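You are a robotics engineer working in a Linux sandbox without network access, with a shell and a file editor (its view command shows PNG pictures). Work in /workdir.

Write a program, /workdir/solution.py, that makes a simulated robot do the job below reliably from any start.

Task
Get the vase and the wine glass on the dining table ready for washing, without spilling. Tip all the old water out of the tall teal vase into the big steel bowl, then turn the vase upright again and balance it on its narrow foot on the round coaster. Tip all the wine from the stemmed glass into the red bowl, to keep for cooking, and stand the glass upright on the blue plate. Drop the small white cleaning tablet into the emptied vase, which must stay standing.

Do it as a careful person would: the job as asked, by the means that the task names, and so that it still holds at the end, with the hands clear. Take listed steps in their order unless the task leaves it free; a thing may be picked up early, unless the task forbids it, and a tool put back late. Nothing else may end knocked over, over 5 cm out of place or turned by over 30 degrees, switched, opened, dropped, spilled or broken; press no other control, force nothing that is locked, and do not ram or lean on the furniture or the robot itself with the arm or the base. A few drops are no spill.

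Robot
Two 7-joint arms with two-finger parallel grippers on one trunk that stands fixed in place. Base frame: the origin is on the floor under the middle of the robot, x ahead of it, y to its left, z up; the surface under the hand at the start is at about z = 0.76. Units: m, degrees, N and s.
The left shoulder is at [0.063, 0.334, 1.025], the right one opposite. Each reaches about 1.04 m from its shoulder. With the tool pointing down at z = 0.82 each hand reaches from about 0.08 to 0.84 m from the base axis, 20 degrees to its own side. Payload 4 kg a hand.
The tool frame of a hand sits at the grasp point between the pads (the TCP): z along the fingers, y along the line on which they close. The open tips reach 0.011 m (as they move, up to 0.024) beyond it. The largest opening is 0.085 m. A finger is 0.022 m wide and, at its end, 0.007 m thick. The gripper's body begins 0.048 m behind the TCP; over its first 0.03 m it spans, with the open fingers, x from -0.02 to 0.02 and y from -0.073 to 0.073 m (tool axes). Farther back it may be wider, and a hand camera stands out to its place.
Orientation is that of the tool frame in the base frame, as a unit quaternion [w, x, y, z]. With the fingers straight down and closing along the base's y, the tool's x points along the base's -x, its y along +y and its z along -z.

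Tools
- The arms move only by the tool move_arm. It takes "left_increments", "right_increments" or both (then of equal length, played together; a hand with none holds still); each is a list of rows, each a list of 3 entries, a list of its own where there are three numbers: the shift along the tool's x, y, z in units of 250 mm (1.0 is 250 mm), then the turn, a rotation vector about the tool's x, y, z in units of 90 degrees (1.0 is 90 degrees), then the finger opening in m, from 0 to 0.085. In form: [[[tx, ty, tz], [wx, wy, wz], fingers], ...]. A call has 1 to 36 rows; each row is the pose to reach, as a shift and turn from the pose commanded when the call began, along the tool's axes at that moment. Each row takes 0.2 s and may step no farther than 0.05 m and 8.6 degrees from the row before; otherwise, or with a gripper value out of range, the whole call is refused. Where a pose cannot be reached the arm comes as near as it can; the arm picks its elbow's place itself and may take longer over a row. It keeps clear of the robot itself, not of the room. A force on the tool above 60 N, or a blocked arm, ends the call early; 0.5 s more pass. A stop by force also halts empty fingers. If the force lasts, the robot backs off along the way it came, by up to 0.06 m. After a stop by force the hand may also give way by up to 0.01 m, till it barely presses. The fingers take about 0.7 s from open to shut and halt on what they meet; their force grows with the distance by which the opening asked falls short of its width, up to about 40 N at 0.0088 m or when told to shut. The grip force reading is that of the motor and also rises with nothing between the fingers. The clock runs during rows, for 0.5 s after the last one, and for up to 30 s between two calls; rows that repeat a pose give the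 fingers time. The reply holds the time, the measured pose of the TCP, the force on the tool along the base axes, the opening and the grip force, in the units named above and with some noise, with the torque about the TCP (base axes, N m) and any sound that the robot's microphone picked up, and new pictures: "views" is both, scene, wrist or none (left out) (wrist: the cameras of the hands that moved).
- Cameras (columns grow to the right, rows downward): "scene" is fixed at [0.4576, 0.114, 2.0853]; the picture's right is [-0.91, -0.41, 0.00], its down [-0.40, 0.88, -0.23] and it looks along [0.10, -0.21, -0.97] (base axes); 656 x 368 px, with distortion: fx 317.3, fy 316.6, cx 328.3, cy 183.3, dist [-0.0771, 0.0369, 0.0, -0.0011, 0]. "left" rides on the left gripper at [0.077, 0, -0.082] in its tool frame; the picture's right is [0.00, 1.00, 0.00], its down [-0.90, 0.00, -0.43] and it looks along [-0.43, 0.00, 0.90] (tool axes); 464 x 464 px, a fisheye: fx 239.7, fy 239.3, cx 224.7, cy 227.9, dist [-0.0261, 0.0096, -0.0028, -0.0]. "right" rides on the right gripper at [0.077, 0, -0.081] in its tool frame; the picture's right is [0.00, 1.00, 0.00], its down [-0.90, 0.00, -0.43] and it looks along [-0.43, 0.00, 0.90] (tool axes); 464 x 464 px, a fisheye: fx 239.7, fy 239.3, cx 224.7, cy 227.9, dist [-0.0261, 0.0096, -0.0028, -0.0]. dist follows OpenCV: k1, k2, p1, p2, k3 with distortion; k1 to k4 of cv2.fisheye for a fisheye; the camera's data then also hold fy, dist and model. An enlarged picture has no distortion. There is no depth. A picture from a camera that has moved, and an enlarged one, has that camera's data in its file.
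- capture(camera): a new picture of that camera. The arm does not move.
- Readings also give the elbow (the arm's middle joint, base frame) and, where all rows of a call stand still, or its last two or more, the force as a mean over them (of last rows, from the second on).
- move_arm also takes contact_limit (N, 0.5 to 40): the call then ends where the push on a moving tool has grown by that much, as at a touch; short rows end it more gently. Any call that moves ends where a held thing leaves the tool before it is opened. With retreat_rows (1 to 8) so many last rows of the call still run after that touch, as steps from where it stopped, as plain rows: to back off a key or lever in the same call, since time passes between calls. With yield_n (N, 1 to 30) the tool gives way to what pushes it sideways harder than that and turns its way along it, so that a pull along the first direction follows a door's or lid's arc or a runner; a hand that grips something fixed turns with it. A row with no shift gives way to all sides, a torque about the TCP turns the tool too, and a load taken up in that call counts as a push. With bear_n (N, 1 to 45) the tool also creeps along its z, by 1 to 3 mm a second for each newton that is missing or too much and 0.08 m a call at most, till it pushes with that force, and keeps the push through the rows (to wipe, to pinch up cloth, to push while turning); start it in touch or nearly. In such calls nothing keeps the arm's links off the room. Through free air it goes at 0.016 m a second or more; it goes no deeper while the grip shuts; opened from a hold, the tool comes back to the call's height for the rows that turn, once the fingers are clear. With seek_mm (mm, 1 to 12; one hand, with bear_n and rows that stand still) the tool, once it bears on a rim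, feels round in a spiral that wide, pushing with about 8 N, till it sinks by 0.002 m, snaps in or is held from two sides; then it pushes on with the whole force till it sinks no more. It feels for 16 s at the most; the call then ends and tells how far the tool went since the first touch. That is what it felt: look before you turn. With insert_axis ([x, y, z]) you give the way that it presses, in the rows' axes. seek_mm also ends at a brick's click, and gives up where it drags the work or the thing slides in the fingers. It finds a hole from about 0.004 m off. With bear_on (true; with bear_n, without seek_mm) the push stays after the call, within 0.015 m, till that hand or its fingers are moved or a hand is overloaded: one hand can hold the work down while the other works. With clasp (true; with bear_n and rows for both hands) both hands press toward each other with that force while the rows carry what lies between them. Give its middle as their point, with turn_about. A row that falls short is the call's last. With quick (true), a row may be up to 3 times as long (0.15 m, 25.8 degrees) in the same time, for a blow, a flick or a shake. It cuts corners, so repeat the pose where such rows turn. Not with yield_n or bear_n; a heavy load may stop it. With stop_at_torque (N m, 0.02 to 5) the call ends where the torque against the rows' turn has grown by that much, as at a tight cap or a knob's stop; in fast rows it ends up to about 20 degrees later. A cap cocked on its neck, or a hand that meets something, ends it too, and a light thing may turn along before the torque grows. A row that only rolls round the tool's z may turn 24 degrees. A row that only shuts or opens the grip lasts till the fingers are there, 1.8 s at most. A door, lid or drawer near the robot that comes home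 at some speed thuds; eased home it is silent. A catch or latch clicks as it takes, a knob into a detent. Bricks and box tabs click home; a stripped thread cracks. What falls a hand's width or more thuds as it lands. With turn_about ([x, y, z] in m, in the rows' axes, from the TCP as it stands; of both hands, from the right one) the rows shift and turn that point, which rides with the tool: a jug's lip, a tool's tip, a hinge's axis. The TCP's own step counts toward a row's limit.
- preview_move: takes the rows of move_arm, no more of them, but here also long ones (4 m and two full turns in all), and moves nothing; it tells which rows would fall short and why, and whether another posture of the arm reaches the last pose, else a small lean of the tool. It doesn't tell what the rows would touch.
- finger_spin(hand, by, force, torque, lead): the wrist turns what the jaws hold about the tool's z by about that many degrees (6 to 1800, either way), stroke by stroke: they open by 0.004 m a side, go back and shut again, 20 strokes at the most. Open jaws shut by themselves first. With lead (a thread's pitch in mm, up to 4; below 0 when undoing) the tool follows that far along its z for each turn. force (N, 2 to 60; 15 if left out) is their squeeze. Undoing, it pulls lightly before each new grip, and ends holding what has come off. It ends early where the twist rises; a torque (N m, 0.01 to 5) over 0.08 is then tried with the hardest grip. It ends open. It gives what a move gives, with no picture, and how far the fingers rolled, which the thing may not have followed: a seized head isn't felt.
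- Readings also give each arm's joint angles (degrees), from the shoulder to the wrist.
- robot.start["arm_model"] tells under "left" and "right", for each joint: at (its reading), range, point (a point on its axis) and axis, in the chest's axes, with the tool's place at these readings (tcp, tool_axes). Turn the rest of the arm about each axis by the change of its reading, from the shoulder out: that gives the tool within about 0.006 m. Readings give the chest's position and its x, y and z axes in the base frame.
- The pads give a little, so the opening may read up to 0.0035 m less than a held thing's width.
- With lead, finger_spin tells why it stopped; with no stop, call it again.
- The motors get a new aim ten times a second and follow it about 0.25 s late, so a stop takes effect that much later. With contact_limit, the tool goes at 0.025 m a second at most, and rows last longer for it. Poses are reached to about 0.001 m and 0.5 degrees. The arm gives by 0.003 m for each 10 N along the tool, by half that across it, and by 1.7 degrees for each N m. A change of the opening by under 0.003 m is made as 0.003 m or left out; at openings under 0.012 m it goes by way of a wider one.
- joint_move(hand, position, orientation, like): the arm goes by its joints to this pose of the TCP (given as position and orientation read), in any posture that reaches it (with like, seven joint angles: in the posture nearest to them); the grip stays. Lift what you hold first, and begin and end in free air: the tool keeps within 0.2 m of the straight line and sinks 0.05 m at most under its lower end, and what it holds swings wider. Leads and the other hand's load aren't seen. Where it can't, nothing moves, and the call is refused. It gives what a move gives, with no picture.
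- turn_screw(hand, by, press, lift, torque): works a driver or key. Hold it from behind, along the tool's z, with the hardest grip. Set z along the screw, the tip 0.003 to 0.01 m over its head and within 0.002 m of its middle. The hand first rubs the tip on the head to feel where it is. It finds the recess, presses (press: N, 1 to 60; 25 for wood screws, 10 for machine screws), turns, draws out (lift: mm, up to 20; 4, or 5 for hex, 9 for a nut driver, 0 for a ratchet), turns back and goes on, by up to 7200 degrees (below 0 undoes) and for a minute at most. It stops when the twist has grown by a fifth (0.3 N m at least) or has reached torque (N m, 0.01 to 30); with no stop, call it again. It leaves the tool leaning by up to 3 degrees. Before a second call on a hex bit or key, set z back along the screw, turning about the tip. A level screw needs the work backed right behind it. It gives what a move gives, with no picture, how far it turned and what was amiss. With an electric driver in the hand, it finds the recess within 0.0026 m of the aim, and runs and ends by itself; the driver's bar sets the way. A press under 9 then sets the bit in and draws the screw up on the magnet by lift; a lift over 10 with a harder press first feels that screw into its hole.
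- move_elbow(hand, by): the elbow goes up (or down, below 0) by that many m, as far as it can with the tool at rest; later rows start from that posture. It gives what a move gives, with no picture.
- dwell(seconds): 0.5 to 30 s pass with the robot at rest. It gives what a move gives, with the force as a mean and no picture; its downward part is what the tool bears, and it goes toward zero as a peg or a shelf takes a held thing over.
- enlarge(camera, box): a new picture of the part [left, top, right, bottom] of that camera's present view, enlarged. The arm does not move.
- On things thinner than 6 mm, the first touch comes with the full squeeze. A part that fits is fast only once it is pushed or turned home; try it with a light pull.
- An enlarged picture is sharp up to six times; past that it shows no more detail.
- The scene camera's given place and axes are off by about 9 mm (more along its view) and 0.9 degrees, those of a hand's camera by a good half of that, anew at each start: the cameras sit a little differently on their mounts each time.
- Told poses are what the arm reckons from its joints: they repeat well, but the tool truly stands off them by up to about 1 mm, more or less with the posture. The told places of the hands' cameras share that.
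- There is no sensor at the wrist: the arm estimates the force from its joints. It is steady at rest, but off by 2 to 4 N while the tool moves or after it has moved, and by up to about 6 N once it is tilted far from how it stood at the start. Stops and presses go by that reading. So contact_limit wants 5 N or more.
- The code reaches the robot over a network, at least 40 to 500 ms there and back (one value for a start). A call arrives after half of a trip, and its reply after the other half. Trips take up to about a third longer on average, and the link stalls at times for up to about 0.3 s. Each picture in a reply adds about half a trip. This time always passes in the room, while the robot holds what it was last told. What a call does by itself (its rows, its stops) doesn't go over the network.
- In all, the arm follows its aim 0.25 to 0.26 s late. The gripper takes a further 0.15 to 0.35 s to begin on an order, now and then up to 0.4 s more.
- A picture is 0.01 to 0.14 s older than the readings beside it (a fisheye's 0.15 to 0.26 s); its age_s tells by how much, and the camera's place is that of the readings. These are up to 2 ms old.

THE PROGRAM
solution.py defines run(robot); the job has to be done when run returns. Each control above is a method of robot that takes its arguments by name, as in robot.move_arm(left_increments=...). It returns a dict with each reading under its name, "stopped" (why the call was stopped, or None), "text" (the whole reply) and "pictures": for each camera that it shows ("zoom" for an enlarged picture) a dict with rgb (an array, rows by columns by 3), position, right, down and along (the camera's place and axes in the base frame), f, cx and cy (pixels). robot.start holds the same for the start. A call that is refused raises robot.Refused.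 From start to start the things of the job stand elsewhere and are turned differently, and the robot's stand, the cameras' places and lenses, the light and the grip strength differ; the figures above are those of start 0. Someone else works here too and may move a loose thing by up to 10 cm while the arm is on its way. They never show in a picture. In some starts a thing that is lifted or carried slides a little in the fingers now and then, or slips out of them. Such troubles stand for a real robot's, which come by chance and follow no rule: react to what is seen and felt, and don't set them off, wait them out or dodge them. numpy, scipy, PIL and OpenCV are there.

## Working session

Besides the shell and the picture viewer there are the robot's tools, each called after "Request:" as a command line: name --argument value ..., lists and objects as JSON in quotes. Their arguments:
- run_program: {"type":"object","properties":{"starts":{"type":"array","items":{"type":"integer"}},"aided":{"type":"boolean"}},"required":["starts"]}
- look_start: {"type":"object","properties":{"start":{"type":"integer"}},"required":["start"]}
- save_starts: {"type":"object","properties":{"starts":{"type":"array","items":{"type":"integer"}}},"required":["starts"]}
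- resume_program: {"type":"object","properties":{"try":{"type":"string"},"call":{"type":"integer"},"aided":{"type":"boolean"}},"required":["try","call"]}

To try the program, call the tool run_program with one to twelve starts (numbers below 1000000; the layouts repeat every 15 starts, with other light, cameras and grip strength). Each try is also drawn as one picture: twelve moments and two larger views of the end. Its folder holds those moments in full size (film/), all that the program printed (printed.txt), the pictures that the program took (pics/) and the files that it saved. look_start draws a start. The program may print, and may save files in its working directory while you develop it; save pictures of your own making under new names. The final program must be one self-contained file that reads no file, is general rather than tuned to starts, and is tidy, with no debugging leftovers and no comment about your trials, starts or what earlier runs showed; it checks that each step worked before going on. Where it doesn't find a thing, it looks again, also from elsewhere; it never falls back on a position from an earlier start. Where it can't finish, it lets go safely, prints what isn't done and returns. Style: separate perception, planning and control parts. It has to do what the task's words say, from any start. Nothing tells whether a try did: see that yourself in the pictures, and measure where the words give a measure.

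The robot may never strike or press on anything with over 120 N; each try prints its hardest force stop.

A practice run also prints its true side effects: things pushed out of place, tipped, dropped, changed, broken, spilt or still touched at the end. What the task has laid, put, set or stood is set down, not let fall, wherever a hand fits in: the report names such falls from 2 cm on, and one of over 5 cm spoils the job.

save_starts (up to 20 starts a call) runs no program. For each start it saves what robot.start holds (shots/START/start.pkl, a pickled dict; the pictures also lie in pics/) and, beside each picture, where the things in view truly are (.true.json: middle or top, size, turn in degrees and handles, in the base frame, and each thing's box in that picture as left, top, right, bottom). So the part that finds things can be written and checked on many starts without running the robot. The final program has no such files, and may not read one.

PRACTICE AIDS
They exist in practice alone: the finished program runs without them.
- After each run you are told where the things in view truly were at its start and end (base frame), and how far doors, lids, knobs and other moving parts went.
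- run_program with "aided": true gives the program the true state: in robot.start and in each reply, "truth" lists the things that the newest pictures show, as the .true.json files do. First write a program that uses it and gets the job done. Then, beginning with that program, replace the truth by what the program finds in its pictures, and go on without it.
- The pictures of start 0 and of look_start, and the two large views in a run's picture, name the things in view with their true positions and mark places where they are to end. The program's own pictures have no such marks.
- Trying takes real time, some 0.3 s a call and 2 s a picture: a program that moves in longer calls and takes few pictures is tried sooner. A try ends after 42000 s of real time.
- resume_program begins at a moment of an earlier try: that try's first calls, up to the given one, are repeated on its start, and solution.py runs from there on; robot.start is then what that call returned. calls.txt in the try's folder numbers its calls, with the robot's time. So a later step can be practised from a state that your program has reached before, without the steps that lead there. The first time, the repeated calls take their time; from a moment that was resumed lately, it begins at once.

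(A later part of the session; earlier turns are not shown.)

```bash
cd /workdir && cat src/a_common.py src/b_perception.py
```

```text
"""Empties a vase and a wine glass into their bowls, stands them on a coaster and a plate, and
drops a cleaning tablet into the vase.

The file has four parts: shared geometry, perception, planning and control; run() is at the end.
Poses are 4 x 4 matrices in the base frame. Lengths are in metres and angles in degrees.
"""
import itertools
from dataclasses import dataclass
from functools import partial

import cv2
import numpy as np
from scipy import ndimage, optimize
from scipy.spatial.transform import Rotation

# ======================================================================================
# Shared geometry
# ======================================================================================

TABLE_Z = 0.76
HANDS = ("left", "right")
CAMERAS = (*HANDS, "scene")
OPEN = 0.085
WRIST_BACK = 0.31
FINGER_HALF_WIDTH = 0.011


@dataclass(frozen=True)
class Shape:
    """A round thing: (height, radius) pairs from foot to rim, and how high it holds what is on it."""
    name: str
    outline: tuple
    floor: float = 0.0

    @property
    def height(self):
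        return self.outline[-1][0]

    @property
    def rim(self):
        return self.outline[-1][1]

    @property
    def widest(self):
        return max(radius for _, radius in self.outline)

    def radius(self, height):
        return np.interp(height, *zip(*self.outline))


VASE = Shape("vase", ((0, 0.041), (0.12, 0.054), (0.17, 0.0585), (0.2, 0.0565), (0.262, 0.0385),
                      (0.275, 0.037), (0.289, 0.0392)))
GLASS = Shape("wine glass", ((0, 0.033), (0.008, 0.005), (0.078, 0.005), (0.087, 0.0177),
                             (0.115, 0.0338), (0.135, 0.037), (0.16, 0.0347), (0.189, 0.0303)))
# How much the glass widens with height under its belly.
GLASS_TAPER = 0.85
STEEL_BOWL = Shape("steel bowl", ((0, 0.055), (0.05, 0.105), (0.122, 0.127), (0.123, 0.127)))
RED_BOWL = Shape("red bowl", ((0, 0.05), (0.035, 0.086), (0.09, 0.1035)))
PLATE = Shape("blue plate", ((0, 0.06), (0.024, 0.0995)), floor=0.005)
COASTER = Shape("coaster", ((0, 0.048), (0.006, 0.048)), floor=0.007)
TABLET = Shape("tablet", ((0, 0.022), (0.016, 0.022)))
TABLET_SIZE = (0.036, 0.026, 0.016)
THINGS = (STEEL_BOWL, RED_BOWL, PLATE, COASTER, VASE, GLASS, TABLET)


def other(hand):
    return HANDS[1 - HANDS.index(hand)]


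def outward(hand):
    """The sign of y on that hand's side of the robot."""
    return 1 if hand == "left" else -1


def shift(x=0.0, y=0.0, z=0.0):
    """A translation; arrays give a batch of them."""
    offset = np.stack(np.broadcast_arrays(x, y, z), -1)
    pose = np.tile(np.eye(4), offset.shape[:-1] + (1, 1))
    pose[..., :3, 3] = offset
    return pose


def turn(axis, angle):
    """A rotation about "x", "y" or "z"; an array of angles gives a batch of them."""
    angle = np.radians(angle)
    i, j = {"x": (1, 2), "y": (2, 0), "z": (0, 1)}[axis]
    pose = np.tile(np.eye(4), np.shape(angle) + (1, 1))
    pose[..., i, i] = pose[..., j, j] = np.cos(angle)
    pose[..., j, i] = np.sin(angle)
    pose[..., i, j] = -np.sin(angle)
    return pose


def heading(x, y, z, yaw, pitch=0.0):
    """The tool with its camera on top, pointing along yaw and dipped by pitch below level."""
    return shift(x, y, z) @ turn("z", yaw) @ turn("y", 90 + np.asarray(pitch)) @ turn("z", 180)


def transform(pose, points):
    """Points (n, 3) given in the frame of each pose, in the base frame."""
    return np.asarray(points) @ np.swapaxes(pose[..., :3, :3], -1, -2) + pose[..., None, :3, 3]


def rotation_between(a, b):
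    """The rotation vector (degrees, in a's axes) that turns pose a into pose b."""
    return Rotation.from_matrix(a[:3, :3].T @ b[:3, :3]).as_rotvec(degrees=True)


def pose_gap(a, b):
    return np.linalg.norm(a[:3, 3] - b[:3, 3]), np.linalg.norm(rotation_between(a, b))


def blend(a, b, share):
    pose = a + (b - a) * share
    step = Rotation.from_rotvec(rotation_between(a, b) * share, degrees=True)
    pose[:3, :3] = a[:3, :3] @ step.as_matrix()
    return pose


def tool_pose(readings, hand):
    pose = shift(*readings[f"{hand}_position"])
    pose[:3, :3] = Rotation.from_quat(np.roll(readings[f"{hand}_orientation"], -1)).as_matrix()
    return pose


def grid(*choices):
    """Every combination of the choices, as one array for each of them."""
    return [values.ravel() for values in np.meshgrid(*choices, indexing="ij")]


class Failed(Exception):
    """A step did not work."""



# ======================================================================================
# Perception
# ======================================================================================

# The part of the table within reach, as the ranges of x and y.
AREA = ((0.22, 1.12), (-0.8, 0.64))
GRAIN_PIXEL = 0.002
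PATCH = 22
CONTOUR_POINTS = 48
PEAKS = 4
GLIMPSE = 0.06
CLEAR_SIGHT = 0.2
WELL_SHOWN = 0.27
# The factor by which a slightly different place must fit better than the known one.
INERTIA = 2.5
# The rear ends of the pale strips on the open fingers, in the tool frame.
FINGER_MARKS = np.array([(FINGER_HALF_WIDTH, 0.0458, -0.0277), (FINGER_HALF_WIDTH, -0.0458, -0.0277)])
MARK_TOLERANCE = 0.00006
# How far each camera may sit from where it is said to: three shifts, then three turns.
MOUNT_SPREAD = np.repeat([(0.004, 0.4), (0.004, 0.4), (0.012, 0.7)], 3, axis=1)


class View:
    """One picture and the camera that took it."""

    def __init__(self, camera, picture, mounts):
        self.camera, self.picture, self.mounts = camera, picture, mounts
        self.told_pose = shift(*picture["position"])
        self.told_pose[:3, :3] = np.transpose([picture[axis] for axis in ("right", "down", "along")])
        self.planes = cv2.split(np.asarray(picture["rgb"], np.float32))

    @property
    def pose(self):
        return self.told_pose @ self.mounts[self.camera]

    def project(self, points):
        """The columns and rows at which points (..., 3) appear; far outside where the lens can't see."""
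        pose, lens = self.pose.astype(np.float32), self.picture
        x, y, z = np.moveaxis((points.astype(np.float32) - pose[:3, 3]) @ pose[:3, :3], -1, 0)
        radius = np.hypot(x, y) + 1e-9
        angle = np.arctan2(radius, z)
        k = [float(term) for term in lens["dist"]]
        if lens["model"] == "fisheye":
            seen, square = angle < 1.04, angle ** 2
            scale = angle / radius * (1 + square * (k[0] + square * (k[1] + square * (k[2] + square * k[3]))))
            u, v = x * scale, y * scale
        else:
            seen = angle < 1.0
            x, y = x / np.maximum(z, 0.1), y / np.maximum(z, 0.1)
            square = x * x + y * y
            scale = 1 + square * (k[0] + square * (k[1] + square * k[4])) + 2 * (k[2] * y + k[3] * x)
            u, v = x * scale + k[3] * square, y * scale + k[2] * square
        return (np.where(seen, lens["f"] * u + lens["cx"], -999).astype(np.float32),
                np.where(seen, lens["fy"] * v + lens["cy"], -999).astype(np.float32))

    def sample(self, spots):
        """Red, green and blue at the spots (columns, rows); NaN outside the picture."""
        return np.array([cv2.remap(plane, *spots, cv2.INTER_LINEAR, borderValue=np.nan) for plane in self.planes])


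def on_plane(camera, rays, axis, level):
    """Where rays, given in a camera's frame, reach a level along one of the axes."""
    eye, rays = camera[:3, 3], rays @ camera[:3, :3].T
    return eye + rays * (level - eye[axis]) / rays[:, axis, None]


def nudge(change):
    """The pose for a small change: three shifts, then three turns."""
    x, y, z, roll, pitch, yaw = np.moveaxis(change, -1, 0)
    return shift(x, y, z) @ turn("z", yaw) @ turn("y", pitch) @ turn("x", roll)


def table_points(columns, rows):
    """The places on the table of pixels of a picture of its grain."""
    x, y = AREA[0][0] + GRAIN_PIXEL * columns, AREA[1][0] + GRAIN_PIXEL * rows
    return np.stack(np.broadcast_arrays(x, y, TABLE_Z), -1)


def grain(view):
    """The table's wood grain as if seen from straight above, and where the view shows it."""
    columns, rows = (np.arange((high - low) / GRAIN_PIXEL) for low, high in AREA)
    red, green, blue = np.nan_to_num(view.sample(view.project(table_points(columns, rows[:, None]))))
    wood = (red > 110) & (green > 0.72 * red) & (green < 1.05 * red) & (blue < 0.97 * green)
    wood = cv2.erode(cv2.medianBlur(wood.astype(np.uint8), 9), np.ones((7, 7))).astype(np.float32)
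    shade = np.log(blue + green + 20) * wood
    detail = shade - wood * cv2.GaussianBlur(shade, (0, 0), 5) / (cv2.GaussianBlur(wood, (0, 0), 5) + 1e-6)
    return cv2.GaussianBlur(np.tanh(15 * detail), (0, 0), 1), cv2.blur(wood, (2 * PATCH, 2 * PATCH)) > 0.85


def match_grain(first, second, reach):
    """Pairs (n, 2, 3) of table places at which two pictures of the grain show the same patch."""
    pairs, border = [], PATCH + reach
    usable = (first[1] & second[1])[border:-border:PATCH, border:-border:PATCH]
    for row, column in border + PATCH * np.argwhere(usable):
        fit = cv2.matchTemplate(second[0][row - border:row + border, column - border:column + border],
                                first[0][row - PATCH:row + PATCH, column - PATCH:column + PATCH],
                                cv2.TM_CCOEFF_NORMED)
        i, j = np.unravel_index(fit.argmax(), fit.shape)
        if fit[i, j] > 0.55 and 0 < min(i, j) and max(i, j) < 2 * reach:
            down, right = ((c - a) / (4 * b - 2 * a - 2 * c + 1e-9)
                           for a, b, c in (fit[i - 1:i + 2, j], fit[i, j - 1:j + 2]))
            pairs.append([(column, row), (column + j + right - reach, row + i + down - reach)])
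    return table_points(*np.moveaxis(np.reshape(pairs, (-1, 2, 2)), -1, 0))


def mark_ray(views, lens, mark):
    """Where a hand's camera sees a mark on its open fingers, in its own frame, and how surely."""
    span = np.arange(-0.014, 0.016, 0.0002)
    points = transform(np.linalg.inv(lens), mark + np.stack(np.broadcast_arrays(0, span, span[:, None]), -1))
    brightness = np.mean([view.sample(view.project(transform(view.pose, points))) for view in views], (0, 1))
    strip = cv2.GaussianBlur(np.pad(np.ones((46, 25), np.float32), ((15, 0), (10, 10))), (0, 0), 2)
    likeness = cv2.matchTemplate(np.log(np.nan_to_num(brightness) + 10), strip, cv2.TM_CCOEFF_NORMED)
    row, column = np.unravel_index(likeness.argmax(), likeness.shape)
    return points[[row + 15], column + 22], ramp(likeness.max(), 0.8, 0.9)


def ramp(value, low, high):
    return np.clip((value - low) / (high - low), 0, 1)


def teal(red, green, blue):
    return np.clip((green - red - np.maximum(0, blue - green)) / (green + 20), -0.15, 0.35)


def scarlet(red, green, blue):
    return ramp((red - green - 2 * np.maximum(0, green - blue)) / (red + 20), 0.05, 0.4)


def cobalt(red, green, blue):
    return ramp((blue - np.maximum(red, green)) / (blue + 20), 0.0, 0.15)


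def grey(red, green, blue):
    return ramp(np.maximum(abs(red - blue), abs(green - blue)) / (red + 20), 0.3, 0.15)


def wooden(red, green, blue):
    return ramp(red, 50, 80) * ramp(green / (red + 1), 0.56, 0.64) * ramp(red - blue, -5, 10)


# Each of these tells, up to 1, how much four colours across a contour look like a thing's edge.

def colour_edge(colour, deep, inside, outside, beyond):
    return np.maximum(0, colour(*inside) - colour(*outside))


def vase_edge(deep, inside, outside, beyond):
    deep, inside, outside = teal(*deep), teal(*inside), teal(*outside)
    return ramp(inside - outside, 0.03, 0.4) * ramp(np.maximum(deep, inside), 0, 0.1)


def steel_edge(deep, inside, outside, beyond):
    warmer = 2 * (outside[0] - inside[0]) - (outside[2] - inside[2])
    return ramp(warmer, 10, 70) * grey(*inside) * grey(*deep) * wooden(*outside)


def coaster_edge(deep, inside, outside, beyond):
    steps = np.diff(np.log([green + blue + 10 for _, green, blue in (deep, inside, outside, beyond)]), axis=0)
    shadow = np.clip((steps[0] + steps[2]) / 2, 0, None)
    return np.clip((steps[1] - shadow) / 0.12, -0.5, 1) * wooden(*inside) * wooden(*outside) * (1 - grey(*deep))


def glass_edge(deep, inside, outside, beyond):
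    contrasts = np.array([(b - a) / (a + b + 40) for a, b in ((inside, outside), (outside, beyond))])
    edge, clutter = ramp((0.7 * abs(contrasts) + 0.3 * contrasts).mean(1), 0.03, 0.22)
    return edge * ramp(np.minimum(teal(*inside), teal(*outside)), 0.15, 0.05) - 0.8 * clutter


def tablet_edge(deep, inside, outside, beyond):
    paleness = np.array([blue / (red + 1) for red, _, blue in (inside, outside, beyond)])
    edge, glare = ramp(-np.diff(paleness, axis=0), 0.02, 0.16)
    return (edge - 0.8 * glare) * grey(*inside) * ramp(inside[1] / (outside[1] + 1), 0.6, 0.8) * wooden(*outside)


def round_contour(outline, eyes):
    """Loops of points along the silhouette of a round thing, for eyes (n, 3) in its frame.

    Either half runs up the wall where the sight grazes it, and along a circle at each bend.
    """
    heights, radii = np.float32(outline).T
    x, y, z = eyes.T[..., None]
    away, slopes = np.hypot(x, y) + 1e-6, np.diff(radii) / np.diff(heights)
    grazing = np.arccos(np.clip((radii[1:] + slopes * (z - heights[1:])) / away, -1, 1))
    angles = np.hstack([0 * x, grazing.repeat(2, 1), 0 * x + np.pi])
    heights, radii = heights.repeat(2), radii.repeat(2)
    lengths = (radii[1:] * np.maximum(0, np.diff(angles)) + 1e-7
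               + np.diff(heights) * abs(np.sin(angles[:, 1:])) * away / np.hypot(away, z - heights[1:]))
    ends = lengths.cumsum(1)
    marks = ends[:, -1:] * np.linspace(0, 1, CONTOUR_POINTS + 1, dtype=np.float32)[1::2]
    rows, piece = np.arange(len(eyes))[:, None], (marks[..., None] > ends[:, None]).sum(-1)
    rest = (ends[rows, piece] - marks) / lengths[rows, piece]
    height, radius, angle = (
        rest * values[rows, piece] + (1 - rest) * values[rows, piece + 1]
        for values in np.broadcast_arrays(heights, radii, angles))
    height, radius = np.hstack([height, height[:, ::-1]]), np.hstack([radius, radius[:, ::-1]])
    angle = np.arctan2(y, x) + np.hstack([angle, -angle[:, ::-1]])
    return np.stack([radius * np.cos(angle), radius * np.sin(angle), height], -1)


def box_contour(size, eyes):
    """The same for a box: along the lower edges of the sides that show, else the upper ones."""
    corners = np.float32([(1, 1), (-1, 1), (-1, -1), (1, -1), (1, 1)]) * size[:2] / 2
    along = np.linspace(corners[:-1], corners[1:], CONTOUR_POINTS // 4 + 1, axis=1)[:, 1::2]
    middles = along.mean(1, keepdims=True).repeat(along.shape[1], 1).reshape(-1, 2)
    height = size[2] * np.where(eyes[:, :2] @ middles.T < (middles ** 2).sum(1), 0.95, 0.25)
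    return np.stack(np.broadcast_arrays(*along.reshape(-1, 2).T, height), -1).astype(np.float32)


@dataclass(frozen=True)
class Looks:
    """How a thing is told in a picture.

    step is that of a search for it, and noise the support that a view gives by chance. A thing
    that has look-alikes must show well in two views to be found at a new place.
    """
    contour: object
    edge: object
    step: float = 0.016
    noise: float = 0.02
    look_alikes: bool = False


LOOKS = {
    STEEL_BOWL: Looks(partial(round_contour, STEEL_BOWL.outline[2:]), steel_edge),
    RED_BOWL: Looks(partial(round_contour, RED_BOWL.outline), partial(colour_edge, scarlet)),
    PLATE: Looks(partial(round_contour, PLATE.outline), partial(colour_edge, cobalt)),
    COASTER: Looks(partial(round_contour, COASTER.outline), coaster_edge, step=0.008, noise=0.06, look_alikes=True),
    VASE: Looks(partial(round_contour, VASE.outline), vase_edge),
    GLASS: Looks(partial(round_contour, GLASS.outline[2:]), glass_edge, step=0.006, noise=0.06, look_alikes=True),
    TABLET: Looks(partial(box_contour, TABLET_SIZE), tablet_edge, step=0.008, noise=0.08, look_alikes=True),
}


def agreement(view, shape, poses, slack, pixels):
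    """How well a view bears out each pose: about 1 where it shows the whole contour.

    Colours are compared across the contour, by slack (m) and some pixels to either side of it.
    """
    poses = poses.astype(np.float32)
    eyes = ((view.pose[:3, 3] - poses[:, None, :3, 3]) @ poses[:, :3, :3])[:, 0].astype(np.float32)
    points = LOOKS[shape].contour(eyes)
    spots = np.array(view.project(transform(poses, points)))
    across = (np.roll(spots, -1, -1) - np.roll(spots, 1, -1))[::-1] * np.float32([[[-1]], [[1]]])
    area = abs((across * (spots - spots.mean(-1, keepdims=True))).sum((0, 2))) / 4
    reach = np.hypot(pixels, slack * view.picture["f"] / np.linalg.norm(points - eyes[:, None], axis=-1))
    across *= reach / (np.hypot(*across) + 1e-6)
    edges = LOOKS[shape].edge(*(view.sample(spots + side * across) for side in (-3, -1, 1, 3)))
    return np.nan_to_num(edges).mean(1).clip(0) ** 2 * ramp(area, 0, 100)


def support(views, shape, poses, slack=0.002):
    """How sure the views make it that the thing is at each pose."""
    batches = np.array_split(poses, 1 + len(poses) // 1000)
    return np.concatenate([sum(agreement(view, shape, batch, slack, 2.0) for view in views) for batch in batches])


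def fit(views, shape, poses, slack=0.0005):
    """How exactly each of some neighbouring poses fits all the views that show the thing."""
    return np.prod([agreement(view, shape, poses, slack, 1.0) + GLIMPSE for view in views], 0)


def settled(shape, poses, places):
    """The poses put on whatever lies under them, and which of them leave the other things room."""
    poses, free = poses.copy(), np.ones(len(poses), bool)
    poses[:, 2, 3] = TABLE_Z
    for thing, place in places.items():
        distance = np.linalg.norm(poses[:, :2, 3] - place[:2, 3], axis=1)
        if thing.floor and not shape.floor and shape.widest < 0.1:
            poses[distance < thing.rim, 2, 3] += thing.floor
        elif thing is not shape and (thing.widest > 0.09 or thing is VASE and not shape.floor):
            free &= distance > 0.8 * (thing.radius(shape.height) + shape.radius(thing.height))
    return poses, free


def search(views, shape, places):
    """The few places on the table that look most like the thing."""
    step = LOOKS[shape].step
    x, y = grid(*(np.arange(low, high, step) for low, high in AREA))
    if shape in places:
        near = np.hypot(x - places[shape][0, 3], y - places[shape][1, 3]) < 0.14
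        x, y = x[near], y[near]
    poses, free = settled(shape, shift(x, y), places)
    scores, peaks = support(views, shape, poses, 0.8 * step) * free, []
    for _ in range(PEAKS):
        peaks.append(scores.argmax())
        scores[np.hypot(x - x[peaks[-1]], y - y[peaks[-1]]) < 0.03] = 0
    return list(poses[peaks])


def refine(views, shape, pose, places):
    """The best fit near a pose."""
    x, y, yaw = grid(*[(0, -1, 1, -2, 2)] * 2, (0, -1, 1, -2, 2, 3) if shape is TABLET else (0,))
    for step in np.geomspace(LOOKS[shape].step / 3, 0.0004, 6):
        poses = settled(shape, shift(step * x, step * y) @ pose @ turn("z", 11000 * step * yaw), places)[0]
        pose = poses[fit(views, shape, poses, step).argmax()]
    return pose


class Eyes:
    """Takes pictures and finds the things in them."""

    def __init__(self, robot):
        self.robot = robot
        self.mounts = {camera: np.eye(4) for camera in CAMERAS}
        self.lenses = {view.camera: np.linalg.inv(tool_pose(robot.start, view.camera)) @ view.pose
                       for view in self.views_of(robot.start) if view.camera in HANDS}
        self.vase_bottoms = []

    def lens(self, hand):
        """The pose of a hand's camera in its tool frame."""
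        return self.lenses[hand] @ self.mounts[hand]

    def views_of(self, reply):
        return [View(camera, picture, self.mounts) for camera, picture in reply["pictures"].items()]

    def capture(self, cameras):
        return [view for camera in cameras for view in self.views_of(self.robot.capture(camera=camera))]

    def calibrate(self, views):
        """Finds the cameras' true mounts, roughly and then finely.

        With them all views agree on where the grain lies, and the fingers show where they are.
        """
        for reach, marks in ((20, ()), (4, FINGER_MARKS)):
            grains, sightings = [grain(view) for view in views], []
            for (a, first), (b, second) in itertools.combinations(zip(views, grains), 2):
                pairs = match_grain(first, second, reach)
                sightings.append([(view, transform(np.linalg.inv(view.pose), pairs[:, side]))
                                  for side, view in enumerate((a, b))])
            fingers = [(hand, mark, *mark_ray([view for view in views if view.camera == hand], self.lens(hand), mark))
                       for hand in HANDS for mark in marks]

            def misfits(shares):
                self.mounts.update(zip(CAMERAS, nudge(shares.reshape(3, 6) * MOUNT_SPREAD)))
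                gaps = np.concatenate([on_plane(a.pose, first, 2, TABLE_Z) - on_plane(b.pose, second, 2, TABLE_Z)
                                       for (a, first), (b, second) in sightings]).ravel() / 0.002
                astray = [sureness * (on_plane(self.lens(hand), ray, 0, mark[0])[0] - mark) / MARK_TOLERANCE
                          for hand, mark, ray, sureness in fingers]
                return np.concatenate([gaps / (1 + (3 * gaps / reach) ** 2) ** 0.35, *astray, shares])

            misfits(optimize.least_squares(misfits, np.zeros(18), ftol=1e-5).x)

    def find(self, shape, views, places):
        """Where the views show the thing standing, or None if they leave that open.

        A glimpse is enough to confirm the place where it was; a new place needs a clear sight.
        """
        looks, known = LOOKS[shape], places.get(shape, np.eye(4))
        poses = np.array([known] + [refine(views, shape, pose, places)
                                    for pose in (known, *search(views, shape, places))])
        poses = poses @ turn("z", 180 * (poses[:, :3, 0] @ known[:3, 0] < 0))
        jumps = np.linalg.norm((poses - known)[:, :2, 3], axis=1) > 0.015
        agreements = np.array([agreement(view, shape, poses, 0.002, 2.0) for view in views])
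        scores = agreements.sum(0) - jumps * looks.noise * len(views) * (1 if shape in places else 2)
        if looks.look_alikes:
            scores[jumps & ((agreements > WELL_SHOWN).sum(0) < 2)] = 0
        if jumps[scores.argmax()]:
            return poses[scores.argmax()] if scores.max() > CLEAR_SIGHT else None
        if scores.max() < GLIMPSE + looks.noise or shape not in places:
            return None
        fits = fit(views, shape, poses[~jumps])
        return poses[~jumps][fits.argmax()] if fits.max() > INERTIA * fits[0] else known

    @staticmethod
    def measure_slide(view, gripped):
        """How far the vase has slid through the fingers from the pose in which it was gripped."""
        slides = np.arange(-0.004, 0.04, 0.001)
        return slides[fit([view], VASE, gripped @ shift(z=-slides), 0.001).argmax()]

    @staticmethod
    def measure_sway(views, plumb):
        """How far the hanging vase's foot is off the plumb line, if that is enough to be told."""
        roll, pitch = grid(*[np.arange(-7, 7.1, 0.5)] * 2)
        poses = plumb @ shift(z=VASE.height) @ turn("x", roll) @ turn("y", pitch) @ shift(z=-VASE.height)
        sway = (poses[fit(views, VASE, poses, 0.001).argmax()] - plumb)[:2, 3]
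        return sway * ramp(np.linalg.norm(sway), 0.004, 0.008)

    @staticmethod
    def sees_wine_at(view, tool):
        """Whether a dark pool shows in the upright glass between a hand's fingers."""
        span = np.linspace(-0.016, 0.016, 17)
        red = view.sample(view.project(transform(tool[None], np.transpose(grid(0, span, span)))))[0]
        return red.mean() < 0.55 * np.percentile(view.planes[0], 90)

    def sees_tablet_in(self, view, vase):
        """Whether a view down the vase's neck shows a pale patch that the first such view did not."""
        span = np.arange(-0.04, 0.041, 0.002)
        bottom = transform(vase, np.transpose(grid(span, span, TABLET.height))).reshape(len(span), -1, 3)
        self.vase_bottoms.append(np.log(view.sample(view.project(bottom))[0] + 20))
        change = ndimage.median_filter(self.vase_bottoms[-1] - self.vase_bottoms[0], 7)
        return change.max() - np.median(change) > 0.2
```

```bash
cd /workdir && cat src/c_kin.py src/d_plan.py
```

```text
# ======================================================================================
# Planning
# ======================================================================================

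# Spheres (x, y, z, radius) in the tool frame that cover the wrist, the gripper and its camera.
HAND_SPHERES = np.array([
    (0, 0, -0.31, 0.052), (0, 0, -0.26, 0.045), (0, 0, -0.21, 0.043), (0, 0, -0.16, 0.043),
    (0, 0, -0.115, 0.043), (-0.035, 0, -0.098, 0.027), (0.08, 0, -0.095, 0.022),
    (0.06, 0.028, -0.148, 0.028), (0.06, -0.028, -0.148, 0.028), (0, 0, -0.072, 0.027),
    (0, 0.048, -0.068, 0.027), (0, -0.048, -0.068, 0.027)])
NO_FINGERS = np.zeros((0, 4))
SHUT_FINGERS = np.array([(0, 0, 0.01, 0.016), (0, 0, -0.025, 0.027)])
OPEN_FINGERS = np.array([(0, side * y, z, radius) for side in (1, -1)
                         for y, z, radius in ((0.048, -0.002, 0.016), (0.056, -0.035, 0.021))])
# Those of an arm's spheres that cover the upper arm and the forearm.
LINKS = slice(9)
# Degrees that the last joint gains at its limit because the elbow then swings along.
ELBOW_RELIEF = np.array([0, 0, 0, 0, 0, 0, 7])


class Kinematics:
    """One arm, whose joints turn about z, y, z, y, z, y, z when it stands straight up."""

    def __init__(self, start, hand):
        model = start["arm_model"][hand]
        frame = shift(*start["chest position"])
        frame[:3, :3] = np.transpose(start["chest axes"])
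        points, self.signs = [], []
        for reading, point, axis in zip(model["at"], model["point"], model["axis"]):
            points.append(transform(frame, [point])[0])
            self.signs.append(np.sign(sum(frame[:3, :3] @ axis)))
            undo = np.eye(4)
            undo[:3, :3] = Rotation.from_rotvec(-reading * np.array(axis), degrees=True).as_matrix()
            frame = frame @ shift(*point) @ undo @ shift(*-np.array(point))
        tool = shift(*model["tcp"])
        tool[:3, :3] = Rotation.from_matrix(np.transpose(model["tool_axes"])).as_matrix()
        self.tool = shift(*-points[-1]) @ frame @ tool
        self.links = np.diff(points, axis=0, prepend=np.zeros((1, 3)))
        self.shoulder = np.append(points[0][:2], points[1][2])
        self.upper_arm, self.forearm = points[3][2] - points[1][2], points[5][2] - points[3][2]
        self.low, self.high = np.transpose(model["range"])

    def forward(self, joints):
        """The tool's pose, and each joint's place and axis, for joint angles (..., 7)."""
        frame, points, axes = np.eye(4), [], []
        for i, name in enumerate("zyzyzyz"):
            frame = frame @ shift(*self.links[i]) @ turn(name, self.signs[i] * joints[..., i])
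            points.append(frame[..., :3, 3])
            axes.append(self.signs[i] * frame[..., :3, "xyz".index(name)])
        return frame @ self.tool, np.stack(points, -2), np.stack(axes, -2)

    def posture(self, poses, bend):
        """Rough joint angles with the elbow on top and the wrist bent up (-1) or down (1)."""
        wrist = poses[..., :3, 3] - WRIST_BACK * poses[..., :3, 2] - self.shoulder
        a, b, span = self.upper_arm, self.forearm, np.linalg.norm(wrist, axis=-1)
        elbow = np.arccos(np.clip((span ** 2 - a * a - b * b) / (2 * a * b), -1, 1))
        lean = np.arccos(wrist[..., 2] / span) - np.arctan2(b * np.sin(elbow), a + b * np.cos(elbow))
        swing = np.arctan2(wrist[..., 1], wrist[..., 0])
        forearm = turn("y", -np.degrees(lean + elbow)) @ turn("z", -np.degrees(swing))
        rest = (forearm @ poses)[..., :3, :3] @ self.tool[:3, :3].T
        angles = (swing, lean, np.zeros_like(lean), elbow,
                  np.arctan2(bend * rest[..., 1, 2], bend * rest[..., 0, 2]),
                  bend * np.arccos(np.clip(rest[..., 2, 2], -1, 1)),
                  np.arctan2(bend * rest[..., 2, 1], -bend * rest[..., 2, 0]))
        return np.degrees(np.stack(angles, -1)) * self.signs

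    def follow(self, joints, paths, rounds=4):
        """The joint angles along paths (n, steps, 4, 4), each joint moving as little as it can."""
        joints = np.broadcast_to(joints, (len(paths), 7))
        track = []
        for goal in np.swapaxes(paths, 0, 1):
            for _ in range(rounds):
                pose, points, axes = self.forward(joints)
                twist = np.cross(pose[:, :3, :3], goal[:, :3, :3], axis=1).sum(-1) / 2
                error = np.hstack([goal[:, :3, 3] - pose[:, :3, 3], twist])[..., None]
                effect = np.concatenate([np.cross(axes, pose[:, None, :3, 3] - points), axes], -1)
                normal = np.swapaxes(effect, 1, 2) @ effect + 1e-4 * np.eye(6)
                step = np.degrees(effect @ np.linalg.solve(normal, error))[..., 0]
                joints = joints + step / np.maximum(1, abs(step).max(1, keepdims=True) / 15)
            track.append(joints)
        return np.stack(track, 1)

    def margin(self, joints):
        """Degrees to the nearest joint limit, to a stretched elbow or to a straight wrist."""
        to_limit = (np.minimum(joints - self.low, self.high - joints) + ELBOW_RELIEF).min(-1)
        return np.minimum(to_limit, np.minimum(joints[..., 3] - 20, abs(joints[..., 5]) - 5))

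    def spheres(self, joints, fingers):
        """Spheres that cover the arm from the middle of the upper arm to the fingertips."""
        pose, points, _ = self.forward(joints)
        shoulder, elbow, wrist = (points[..., i, None, :] for i in (1, 3, 5))
        centres = np.concatenate([
            shoulder + (elbow - shoulder) * np.linspace(0.4, 1, 5)[:, None],
            elbow + (wrist - elbow) * np.linspace(0.2, 0.8, 4)[:, None]], -2)
        links = np.concatenate([centres, np.full(centres.shape[:-1] + (1,), 0.055)], -1)
        return np.concatenate([links, hand_spheres(pose, fingers)], -2)


def place_spheres(poses, spheres):
    centres = transform(poses, spheres[:, :3])
    return np.concatenate([centres, np.broadcast_to(spheres[:, 3:], centres.shape[:-1] + (1,))], -1)


def hand_spheres(poses, fingers):
    return place_spheres(poses, np.vstack([HAND_SPHERES, fingers]))


# Upright cylinders (x, y, radius, top): the table, the robot's mast, and the borders of the
# working area, beyond which chairs and other things stand.
SURROUNDINGS = [(0.7, 0, 5.0, TABLE_Z), (-0.08, 0, 0.05, 2.0),
                (5.96, 0, 5.0, 1.05), (0.8, 1.64, 1.0, 1.0), (0.8, -1.82, 1.0, 1.0)]
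STANDOFF = 0.085
BACK_OFF = 0.065
HOVER = 0.1
TRAVEL_Z = TABLE_Z + 0.42
CEILING_Z = 1.64
SUPPORT_HEIGHT = 0.06
TIP_REACH = 0.023
LENS = shift(0.077, 0, -0.082)
HELPER_BACK = shift(-0.03, 0, -0.08)
SHORTLIST = 8
HOPELESS = -0.5


@dataclass(frozen=True)
class Chore:
    """How a vessel is held and emptied, and where it ends."""
    vessel: Shape
    bowl: Shape
    stand: Shape
    grip_height: float
    grip_width: float
    squeeze: float
    full_tilt: float
    two_handed: bool
    leeway: float


# The vase is held by its neck, and the glass under its belly, where it rests on the pads.
WATER = Chore(VASE, STEEL_BOWL, COASTER, grip_height=0.274, grip_width=0.078,
              squeeze=0.015, full_tilt=120, two_handed=True, leeway=0.012)
WINE = Chore(GLASS, RED_BOWL, PLATE, grip_height=0.114, grip_width=0.072,
             squeeze=0.072, full_tilt=125, two_handed=False, leeway=0.025)


class Hold:
    """A level hand on a vessel, which may have slid some way through the fingers."""

    def __init__(self, hand, chore):
        self.hand, self.chore = hand, chore
        self.slide = 0.0

    @property
    def tool(self):
        """The tool's pose in a frame under the foot, with x up along the axis."""
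        return shift(self.chore.grip_height + self.slide, 0, 0.002)

    @property
    def load(self):
        """Spheres in the tool frame that cover the vessel."""
        return place_spheres(np.linalg.inv(self.tool), vessel_spheres(self.chore.vessel))

    def foot(self, pose):
        """The vessel's pose, with z along its axis, for a pose of the tool."""
        return pose @ np.linalg.inv(heading(0, 0, 0, 0) @ self.tool)


@dataclass
class Pour:
    """A vessel's poses at a series of tilts, and the hands' poses in the vessel's frame."""
    tilts: np.ndarray
    vessel: np.ndarray
    tools: dict

    def start(self, hand):
        return self.vessel[0] @ self.tools[hand]

    def tilt_at(self, hand, pose):
        return self.tilts[np.argmin([pose_gap(pose, step)[1] for step in self.vessel @ self.tools[hand]])]

    def paths(self, first, last):
        """The hands' paths from one tilt to another."""
        i, j = (np.argmin(abs(self.tilts - tilt)) for tilt in (first, last))
        steps = np.linspace(i, j, max(2, abs(i - j) + 1)).round().astype(int)
        return {hand: self.vessel[steps] @ tool for hand, tool in self.tools.items()}


@dataclass
class Carry:
    """A loaded hand's path, the joint angles at its end, and its merit with what is to follow."""
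    path: np.ndarray
    joints: np.ndarray
    merit: float


def vessel_spheres(shape):
    """Rings of points on a vessel's wall, in its own frame."""
    height, angle = grid(np.linspace(0, shape.height, 6), np.radians(np.arange(0, 360, 45)))
    radius = shape.radius(height)
    return np.column_stack([height, radius * np.cos(angle), radius * np.sin(angle),
                            np.full(len(height), 0.004)])


def offsets(spheres, cylinders):
    """How far each sphere's centre is outside each cylinder's wall, and above its top."""
    beside = np.linalg.norm(spheres[..., None, :2] - cylinders[:, :2], axis=-1) - cylinders[:, 2]
    return beside, spheres[..., None, 2] - cylinders[:, 3]


def clearance(spheres, cylinders):
    beside, above = offsets(spheres, cylinders)
    distance = np.where((beside > 0) & (above > 0), np.hypot(beside, above), np.maximum(beside, above))
    return (distance - spheres[..., None, 3]).min((-1, -2))


def rise_needed(spheres, cylinders, gap):
    """How far the spheres must be raised together to pass over the cylinders by that gap."""
    beside, above = offsets(spheres, cylinders)
    room = (spheres[..., None, 3] + gap) ** 2 - np.maximum(beside, 0) ** 2
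    return np.where(room > 0, np.sqrt(abs(room)) - above, -np.inf).max((-1, -2))


def separation(a, b):
    distance = np.linalg.norm(a[..., :, None, :3] - b[..., None, :, :3], axis=-1)
    return (distance - a[..., :, None, 3] - b[..., None, :, 3]).min((-1, -2))


def merit(joint_margin, free_space, arms_apart=1.0):
    """Above 0 where a motion is possible; about 1 where it is comfortable in every respect."""
    terms = np.broadcast_arrays((joint_margin - 3) / 17, free_space / 0.04, (arms_apart - 0.01) / 0.05)
    return np.tanh(np.min(terms, 0) * 1.5) + 0.05 * np.tanh(np.array(terms) / 2).mean(0) - 0.05


def best_carry(carries, sequels):
    """The carry that is best together with the merit of its sequel, and its index."""
    merits = np.array([[carry.merit for carry in carries], sequels])
    merits = 0.8 * merits.min(0) + 0.2 * merits.mean(0)
    best = np.argmax(merits)
    return Carry(carries[best].path, carries[best].joints, merits[best]), best


def straight(start, goal, steps):
    return np.array([blend(start, goal, share) for share in np.linspace(0, 1, steps)])


def at_height(pose, z):
    return shift(0, 0, z - pose[..., 2, 3]) @ pose


def rest_pose(hand):
    """Where a hand waits: out of the other's way, with a clear view of the table."""
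    return heading(0.42, 0.45 * outward(hand) - 0.04, TABLE_Z + 0.53, -25 * outward(hand), 52)


class Planner:
    """Chooses poses and paths from the places of the things and the arms' joint angles."""

    def __init__(self, start, places, joints):
        self.arms = {hand: Kinematics(start, hand) for hand in HANDS}
        self.places = places
        self.joints = joints

    def obstacles(self, without=None):
        things = [(*place[:2, 3], shape.widest, place[2, 3] + shape.height + 0.004)
                  for shape, place in self.places.items() if shape is not without]
        pedestals = [(*arm.shoulder[:2], 0.05, arm.shoulder[2]) for arm in self.arms.values()]
        return np.array(things + pedestals + SURROUNDINGS)

    def is_inside_arm(self, shape, place):
        middle = np.array([(*place[:2, 3], place[2, 3] + 0.7 * shape.height, 0.01)])
        return any(separation(arm.spheres(self.joints(hand), NO_FINGERS), middle) < 0
                   for hand, arm in self.arms.items())

    def rate(self, hand, track, without, fingers=OPEN_FINGERS, parts=slice(None)):
        """The merit of each of a batch of joint tracks, while the other arm is at rest."""
        arm, idle = self.arms[hand], self.arms[other(hand)]
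        spheres = arm.spheres(track, fingers)
        apart = separation(spheres, idle.spheres(idle.posture(rest_pose(other(hand)), 1), OPEN_FINGERS))
        room = clearance(spheres[..., parts, :], self.obstacles(without))
        return merit(arm.margin(track).min(-1), room.min(-1), apart.min(-1))

    def rate_poses(self, hand, poses, without, bend=-1, fingers=OPEN_FINGERS):
        return self.rate(hand, self.arms[hand].posture(poses, bend), without, fingers)

    def joints_for(self, hand, pose, bend):
        """Joint angles, well within their limits, that put the hand at a pose or near it."""
        arm = self.arms[hand]
        joints = arm.posture(pose, bend)
        if arm.margin(joints) > 5:
            joints = arm.follow(joints, pose[None, None])[0, 0]
        joints[3] = max(joints[3], 25)
        joints[5] = bend * max(abs(joints[5]), 15)
        return np.clip(joints, arm.low + 5, arm.high - 5)

    def above(self, hand, pose, bend):
        return self.joints_for(hand, at_height(pose, max(pose[2, 3], TRAVEL_Z)), bend)

    def can_go_straight(self, hand, goal):
        arm, joints = self.arms[hand], self.joints(hand)
        return arm.margin(arm.follow(joints, straight(arm.forward(joints)[0], goal, 9)[None, 1:])).min() > 0

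    def joint_route(self, hand, goal):
        """Postures to pass through to the goal, clear of the things and of the other arm."""
        arm, start = self.arms[hand], self.joints(hand)
        swing, lean, elbow = grid((0, -20, 20), (0, -10, -20, -30, 10), (0, 15, 30, -15))
        detours = np.zeros((len(lean), 7))
        detours[:, [0, 1, 3]] = np.column_stack([swing, lean, elbow])
        shares = np.linspace(0, 1, 21)[1:-1, None]
        tracks = start + (goal - start) * shares + detours[:, None] * (1 - abs(2 * shares - 1))
        spheres = arm.spheres(tracks, OPEN_FINGERS)
        idle = self.arms[other(hand)].spheres(self.joints(other(hand)), OPEN_FINGERS)
        room = np.min([clearance(spheres, self.obstacles()), separation(spheres, idle),
                       CEILING_Z + 0.05 - (spheres[..., 2] + spheres[..., 3]).max(-1)], (0, 2))
        middles = (start + goal) / 2 + detours
        room[(middles[:, 3] > arm.high[3] - 5) | (middles[:, 3] < 20)] = -1
        best = np.argmax(np.minimum(room, 0.05) - 1e-4 * abs(detours).sum(1))
        return [middles[best], goal] if detours[best].any() else [goal]

    def carries(self, hold, joints, goals):
        """For each goal, the best way there: up, round the shoulder over the things, and down."""
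        arm, vessel = self.arms[hold.hand], hold.chore.vessel
        start, shoulder = arm.forward(joints)[0], shift(*arm.shoulder)
        bulge, lift = grid((0, 0.08, 0.16, -0.08), (0, 0.08, 0.16))
        shares = np.linspace(0, 1, 21)
        bulges = shift(np.outer(bulge, np.sin(np.pi * shares)))
        arcs = []
        for goal in goals:
            wrists = np.linalg.inv(shoulder) @ [start, goal] @ shift(z=-WRIST_BACK)
            swings = np.degrees(np.arctan2(wrists[:, 1, 3], wrists[:, 0, 3]))
            local = [blend(*turn("z", -swings) @ wrists, share) for share in shares]
            arc = shoulder @ turn("z", np.linspace(*swings, len(shares))) @ bulges @ local
            arcs.append(at_height(arc @ shift(z=WRIST_BACK), max(start[2, 3], goal[2, 3])))
        spheres = hand_spheres(np.array(arcs), np.vstack([OPEN_FINGERS, hold.load]))
        rise = np.maximum(0, rise_needed(spheres, self.obstacles(vessel), 0.03).max(-1)) + lift
        arcs = shift(z=rise)[:, :, None] @ arcs
        paths = np.array([[np.concatenate([straight(start, arc[0], 5), arc, straight(arc[-1], goal, 5)])
                           for arc in variants] for goal, variants in zip(goals, arcs)])
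        tracks = arm.follow(joints, np.concatenate(paths), rounds=2).reshape(*paths.shape[:3], 7)
        merits = self.rate(hold.hand, tracks, vessel, parts=LINKS) - 0.3 * abs(bulge) - 0.8 * rise
        return [Carry(paths[i, j], tracks[i, j, -1], merits[i, j] + 0.3) for i, j in enumerate(merits.argmax(1))]

    def side_poses(self, hold, place, stand_back):
        """Tool poses on the vessel standing at a place, best first, with their merits."""
        poses = heading(*place[:3, 3], np.arange(-140, 141, 5)) @ hold.tool
        back = poses @ shift(z=-stand_back)
        stages = np.stack([poses, back, shift(z=0.12) @ poses, shift(z=0.06) @ back], 1)
        merits = self.rate_poses(hold.hand, stages, hold.chore.vessel)
        order = np.argsort(-merits)
        return poses[order], merits[order]

    def approach(self, vessel, grip):
        """Poses that lead from above, by way of the vessel's side, to the grip."""
        stages = grip @ shift(z=np.array([-STANDOFF, -0.05, 0, 0]))
        return [at_height(stages[0], self.places[vessel][2, 3] + vessel.height + 0.07), *stages]

    def on_stand(self, chore):
        return self.places[chore.stand] @ shift(z=chore.stand.floor)

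    def free_spot(self, vessel, near):
        """The nearest place on the table with room for the vessel."""
        x, y = grid(np.arange(0.38, 0.76, 0.02), np.arange(-0.5, 0.4, 0.02))
        spots = np.column_stack([x, y, np.full((len(x), 2), (TABLE_Z, vessel.widest))])
        cylinders = self.obstacles(vessel)
        room = clearance(spots[:, None], cylinders[cylinders[:, 3] > TABLE_Z])
        best = np.argmax(10 * np.minimum(room, 0.06) - np.hypot(x - near[0, 3], y - near[1, 3]))
        return shift(x[best], y[best], TABLE_Z)

    def lookouts(self, hand, place, bend):
        """Poses from which a free hand's camera sees a place, each from another side."""
        yaw, dip = grid(np.arange(-120, 121, 40), (55, 75, 95))
        poses = (heading(*place[:3, 3], yaw, dip) @ shift(z=-0.46 / np.sin(np.radians(dip)))
                 @ turn("y", 15))
        arm, busy = self.arms[hand], self.arms[other(hand)]
        joints = arm.posture(poses, bend)
        spheres = arm.spheres(joints, OPEN_FINGERS)
        merits = merit(arm.margin(joints), clearance(spheres, self.obstacles()),
                       separation(spheres, busy.spheres(self.joints(other(hand)), OPEN_FINGERS)) - 0.03)
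        sides = np.arange(0, len(poses), 3) + merits.reshape(-1, 3).argmax(1)
        return [poses[i] for i in sorted(sides, key=lambda i: -merits[i])[:3] if merits[i] > 0.2]

    def rate_grip(self, hold, grip, grip_merit, emptied):
        """The merit of a grip together with all the steps that are still to come."""
        joints, merits = self.arms[hold.hand].posture(grip, -1), [grip_merit]
        if not emptied:
            carry = self.pour(hold, joints)[0]
            joints, merits = carry.joints, merits + [carry.merit]
        merits.append(self.carry_over(hold, joints, self.on_stand(hold.chore)).merit)
        return min(merits) + 0.1 * sum(merits)

    def choose_hold(self, chore, emptied):
        """The best hold and the tool's pose for taking it, with either hand and from two sides."""
        options = []
        for hold in (Hold(hand, chore) for hand in HANDS):
            grips, merits = self.side_poses(hold, self.places[chore.vessel], STANDOFF)
            other_side = np.argmax(grips[:, :3, 2] @ grips[0, :3, 2] < 0.6)
            options += [(hold, grips[i], merits[i]) for i in (0, other_side)]
        return max(options, key=lambda option: self.rate_grip(*option, emptied))[:2]

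    def carry_over(self, hold, joints, place):
        """The way that brings the vessel a little above the place where it is to stand."""
        poses = self.side_poses(hold, place, BACK_OFF)[0][:SHORTLIST]
        carries = self.carries(hold, joints, shift(z=HOVER) @ poses)
        endings = np.stack([poses, poses @ shift(z=-BACK_OFF)], 1)
        tracks = self.arms[hold.hand].follow([carry.joints for carry in carries], endings)
        return best_carry(carries, self.rate(hold.hand, tracks, hold.chore.vessel))[0]

    def pour_poses(self, hold, tilts, yaw, side, short, skew):
        """The vessel tipping sideways over the bowl, as low as it can, and the hands on it.

        One hand turns the vessel about its lip. A heavy vessel turns about the other hand's shut
        fingers instead, which lie across under its body and bear most of its weight.
        """
        chore, vessel = hold.chore, hold.chore.vessel
        tools = {hold.hand: hold.tool @ shift(np.zeros_like(side))}
        pivot_height, pivot_out = vessel.height, vessel.rim
        if chore.two_handed:
            pivot_height, pivot_out = SUPPORT_HEIGHT, vessel.radius(SUPPORT_HEIGHT) + FINGER_HALF_WIDTH
            tools[other(hold.hand)] = (shift(pivot_height, side * pivot_out) @ turn("y", 180 - skew)
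                                       @ turn("z", -90 * side) @ shift(z=0.001))
        to_bowl = (vessel.height - pivot_height) * np.sin(np.radians(np.maximum(tilts, 90))) + short[:, None]
        poses = (heading(*self.places[chore.bowl][:2, 3], 0, yaw)[:, None] @ shift(y=-side[:, None] * to_bowl)
                 @ turn("z", side[:, None] * tilts) @ shift(-pivot_height, -side * pivot_out)[:, None])
        spheres = [place_spheres(poses, vessel_spheres(vessel))]
        for hand, tool in tools.items():
            fingers = OPEN_FINGERS if hand == hold.hand else SHUT_FINGERS
            spheres.append(hand_spheres(poses @ tool[:, None], fingers))
        heights = rise_needed(np.concatenate(spheres, -2), self.obstacles(vessel), 0.022)
        if chore.two_handed:
            waiting = hand_spheres(poses[:, 0] @ tools[other(hold.hand)] @ HELPER_BACK, SHUT_FINGERS)
            heights[:, 0] = np.maximum(heights[:, 0], rise_needed(waiting, self.obstacles(vessel), 0.025))
        return poses, heights, tools

    def rate_pours(self, hold, options, joints=None):
        """The merits of ways of pouring: easy on the arms, and low over the bowl."""
        chore, tilts = hold.chore, np.linspace(0, hold.chore.full_tilt, 7)
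        poses, heights, tools = self.pour_poses(hold, tilts, *options)
        poses = shift(z=heights) @ poses
        arm, paths = self.arms[hold.hand], poses @ hold.tool
        track = arm.follow(arm.posture(paths[:, 0], -1) if joints is None else joints, paths)
        if chore.two_handed:
            helper, paths = self.arms[other(hold.hand)], poses @ tools[other(hold.hand)][:, None]
            paths = np.concatenate([paths[:, :1] @ HELPER_BACK, paths], 1)
            helping = helper.follow(helper.posture(paths[:, 0], -1), paths)
            bodies = arm.spheres(track, OPEN_FINGERS), helper.spheres(helping[:, 1:], SHUT_FINGERS)
            links = np.concatenate([body[..., LINKS, :] for body in bodies], -2)
            merits = merit(np.minimum(arm.margin(track).min(1), helper.margin(helping).min(1)),
                           clearance(links, self.obstacles(chore.vessel)).min(1), separation(*bodies).min(1))
        else:
            merits = self.rate(hold.hand, track, chore.vessel, parts=LINKS)
        mouth = (poses[:, -3:] @ shift(chore.vessel.height))[..., 2, 3].mean(1)
        fall = mouth - TABLE_Z - chore.bowl.height
        return np.where(merits > 0, merits * np.exp(-3 * (fall - 0.08) - options[2]), merits)

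    def pour(self, hold, joints):
        """The best way of pouring, and the way to its beginning."""
        chore = hold.chore
        short, skews = np.array([0.2, 0.35]) * chore.bowl.rim, (-12, 0, 12) if chore.two_handed else (0,)
        options = np.array(grid(np.arange(-120, 121, 10), (1, -1), short, skews))
        options = options[:, np.argsort(-self.rate_pours(hold, options))[:SHORTLIST]]
        tilts = np.linspace(0, chore.full_tilt, 61)
        poses, heights, tools = self.pour_poses(hold, tilts, *options)
        heights = ndimage.gaussian_filter1d(ndimage.maximum_filter1d(heights, 7), 2.5, mode="nearest")
        poses = shift(z=heights) @ poses
        carries = self.carries(hold, joints, poses[:, 0] @ hold.tool)
        carry, best = best_carry(carries, self.rate_pours(hold, options, [carry.joints for carry in carries]))
        return carry, Pour(tilts, poses[best], {hand: tool[best] for hand, tool in tools.items()})

    def tablet_approach(self):
        """The hand for the tablet, poses that lead to the grip, and the width between the pads."""
        quarter, pitch = grid(np.arange(4), (90, 80, 70, 60, 50))
        tips = 0.003 + FINGER_HALF_WIDTH * np.cos(np.radians(pitch))
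        grips = self.places[TABLET] @ heading(0, 0, tips, 90 * quarter, pitch) @ shift(z=-TIP_REACH)
        stages = grips[:, None] @ shift(z=np.array([-0.08, -0.03, 0, 0]))
        checked = np.concatenate([stages, shift(z=np.array([0.08, 0.16])) @ stages[:, :1]], 1)
        options = []
        for hand in HANDS:
            merits = self.rate_poses(hand, checked, TABLET, 1, NO_FINGERS)
            merits *= np.where(merits > 0, 1 - (90 - pitch) / 200 - 0.08 * (quarter % 2), 1)
            best = np.argmax(merits)
            options.append((min(merits[best], self.tablet_drop(hand)[1]),
                            hand, stages[best], TABLET_SIZE[1 - quarter[best] % 2]))
        return max(options, key=lambda option: option[0])[1:]

    def tablet_drop(self, hand):
        """Poses that bring the fingertips down to the vase's mouth, and their merit."""
        yaw, pitch = grid(np.arange(-90, 91, 15), (90, 75, 60, 45, 30))
        tips = VASE.height + 0.01 + 0.015 * np.cos(np.radians(pitch))
        poses = self.places[VASE] @ heading(0, 0, tips, yaw, pitch) @ shift(z=0.004 - TIP_REACH)
        stages = shift(z=np.array([0.06, 0.03, 0])) @ poses[:, None]
        merits = self.rate_poses(hand, stages, None, 1, NO_FINGERS)
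        best = np.argmax(merits - (90 - pitch) / 300 - abs(yaw) / 2000)
        return stages[best], merits[best]

    def peering(self):
        """A hand, and the pose in which its camera is right above the vase's neck."""
        yaw, pitch, height = grid(np.arange(-90, 91, 15), (90, 80, 70), (0.18, 0.15))
        poses = self.places[VASE] @ heading(0, 0, VASE.height + height, yaw, pitch) @ np.linalg.inv(LENS)
        merits = np.array([self.rate_poses(hand, poses[:, None], None, 1) for hand in HANDS])
        side, best = np.unravel_index(np.argmax(merits - (90 - pitch) / 300 - abs(yaw) / 2000), merits.shape)
        return HANDS[side], poses[best]
```

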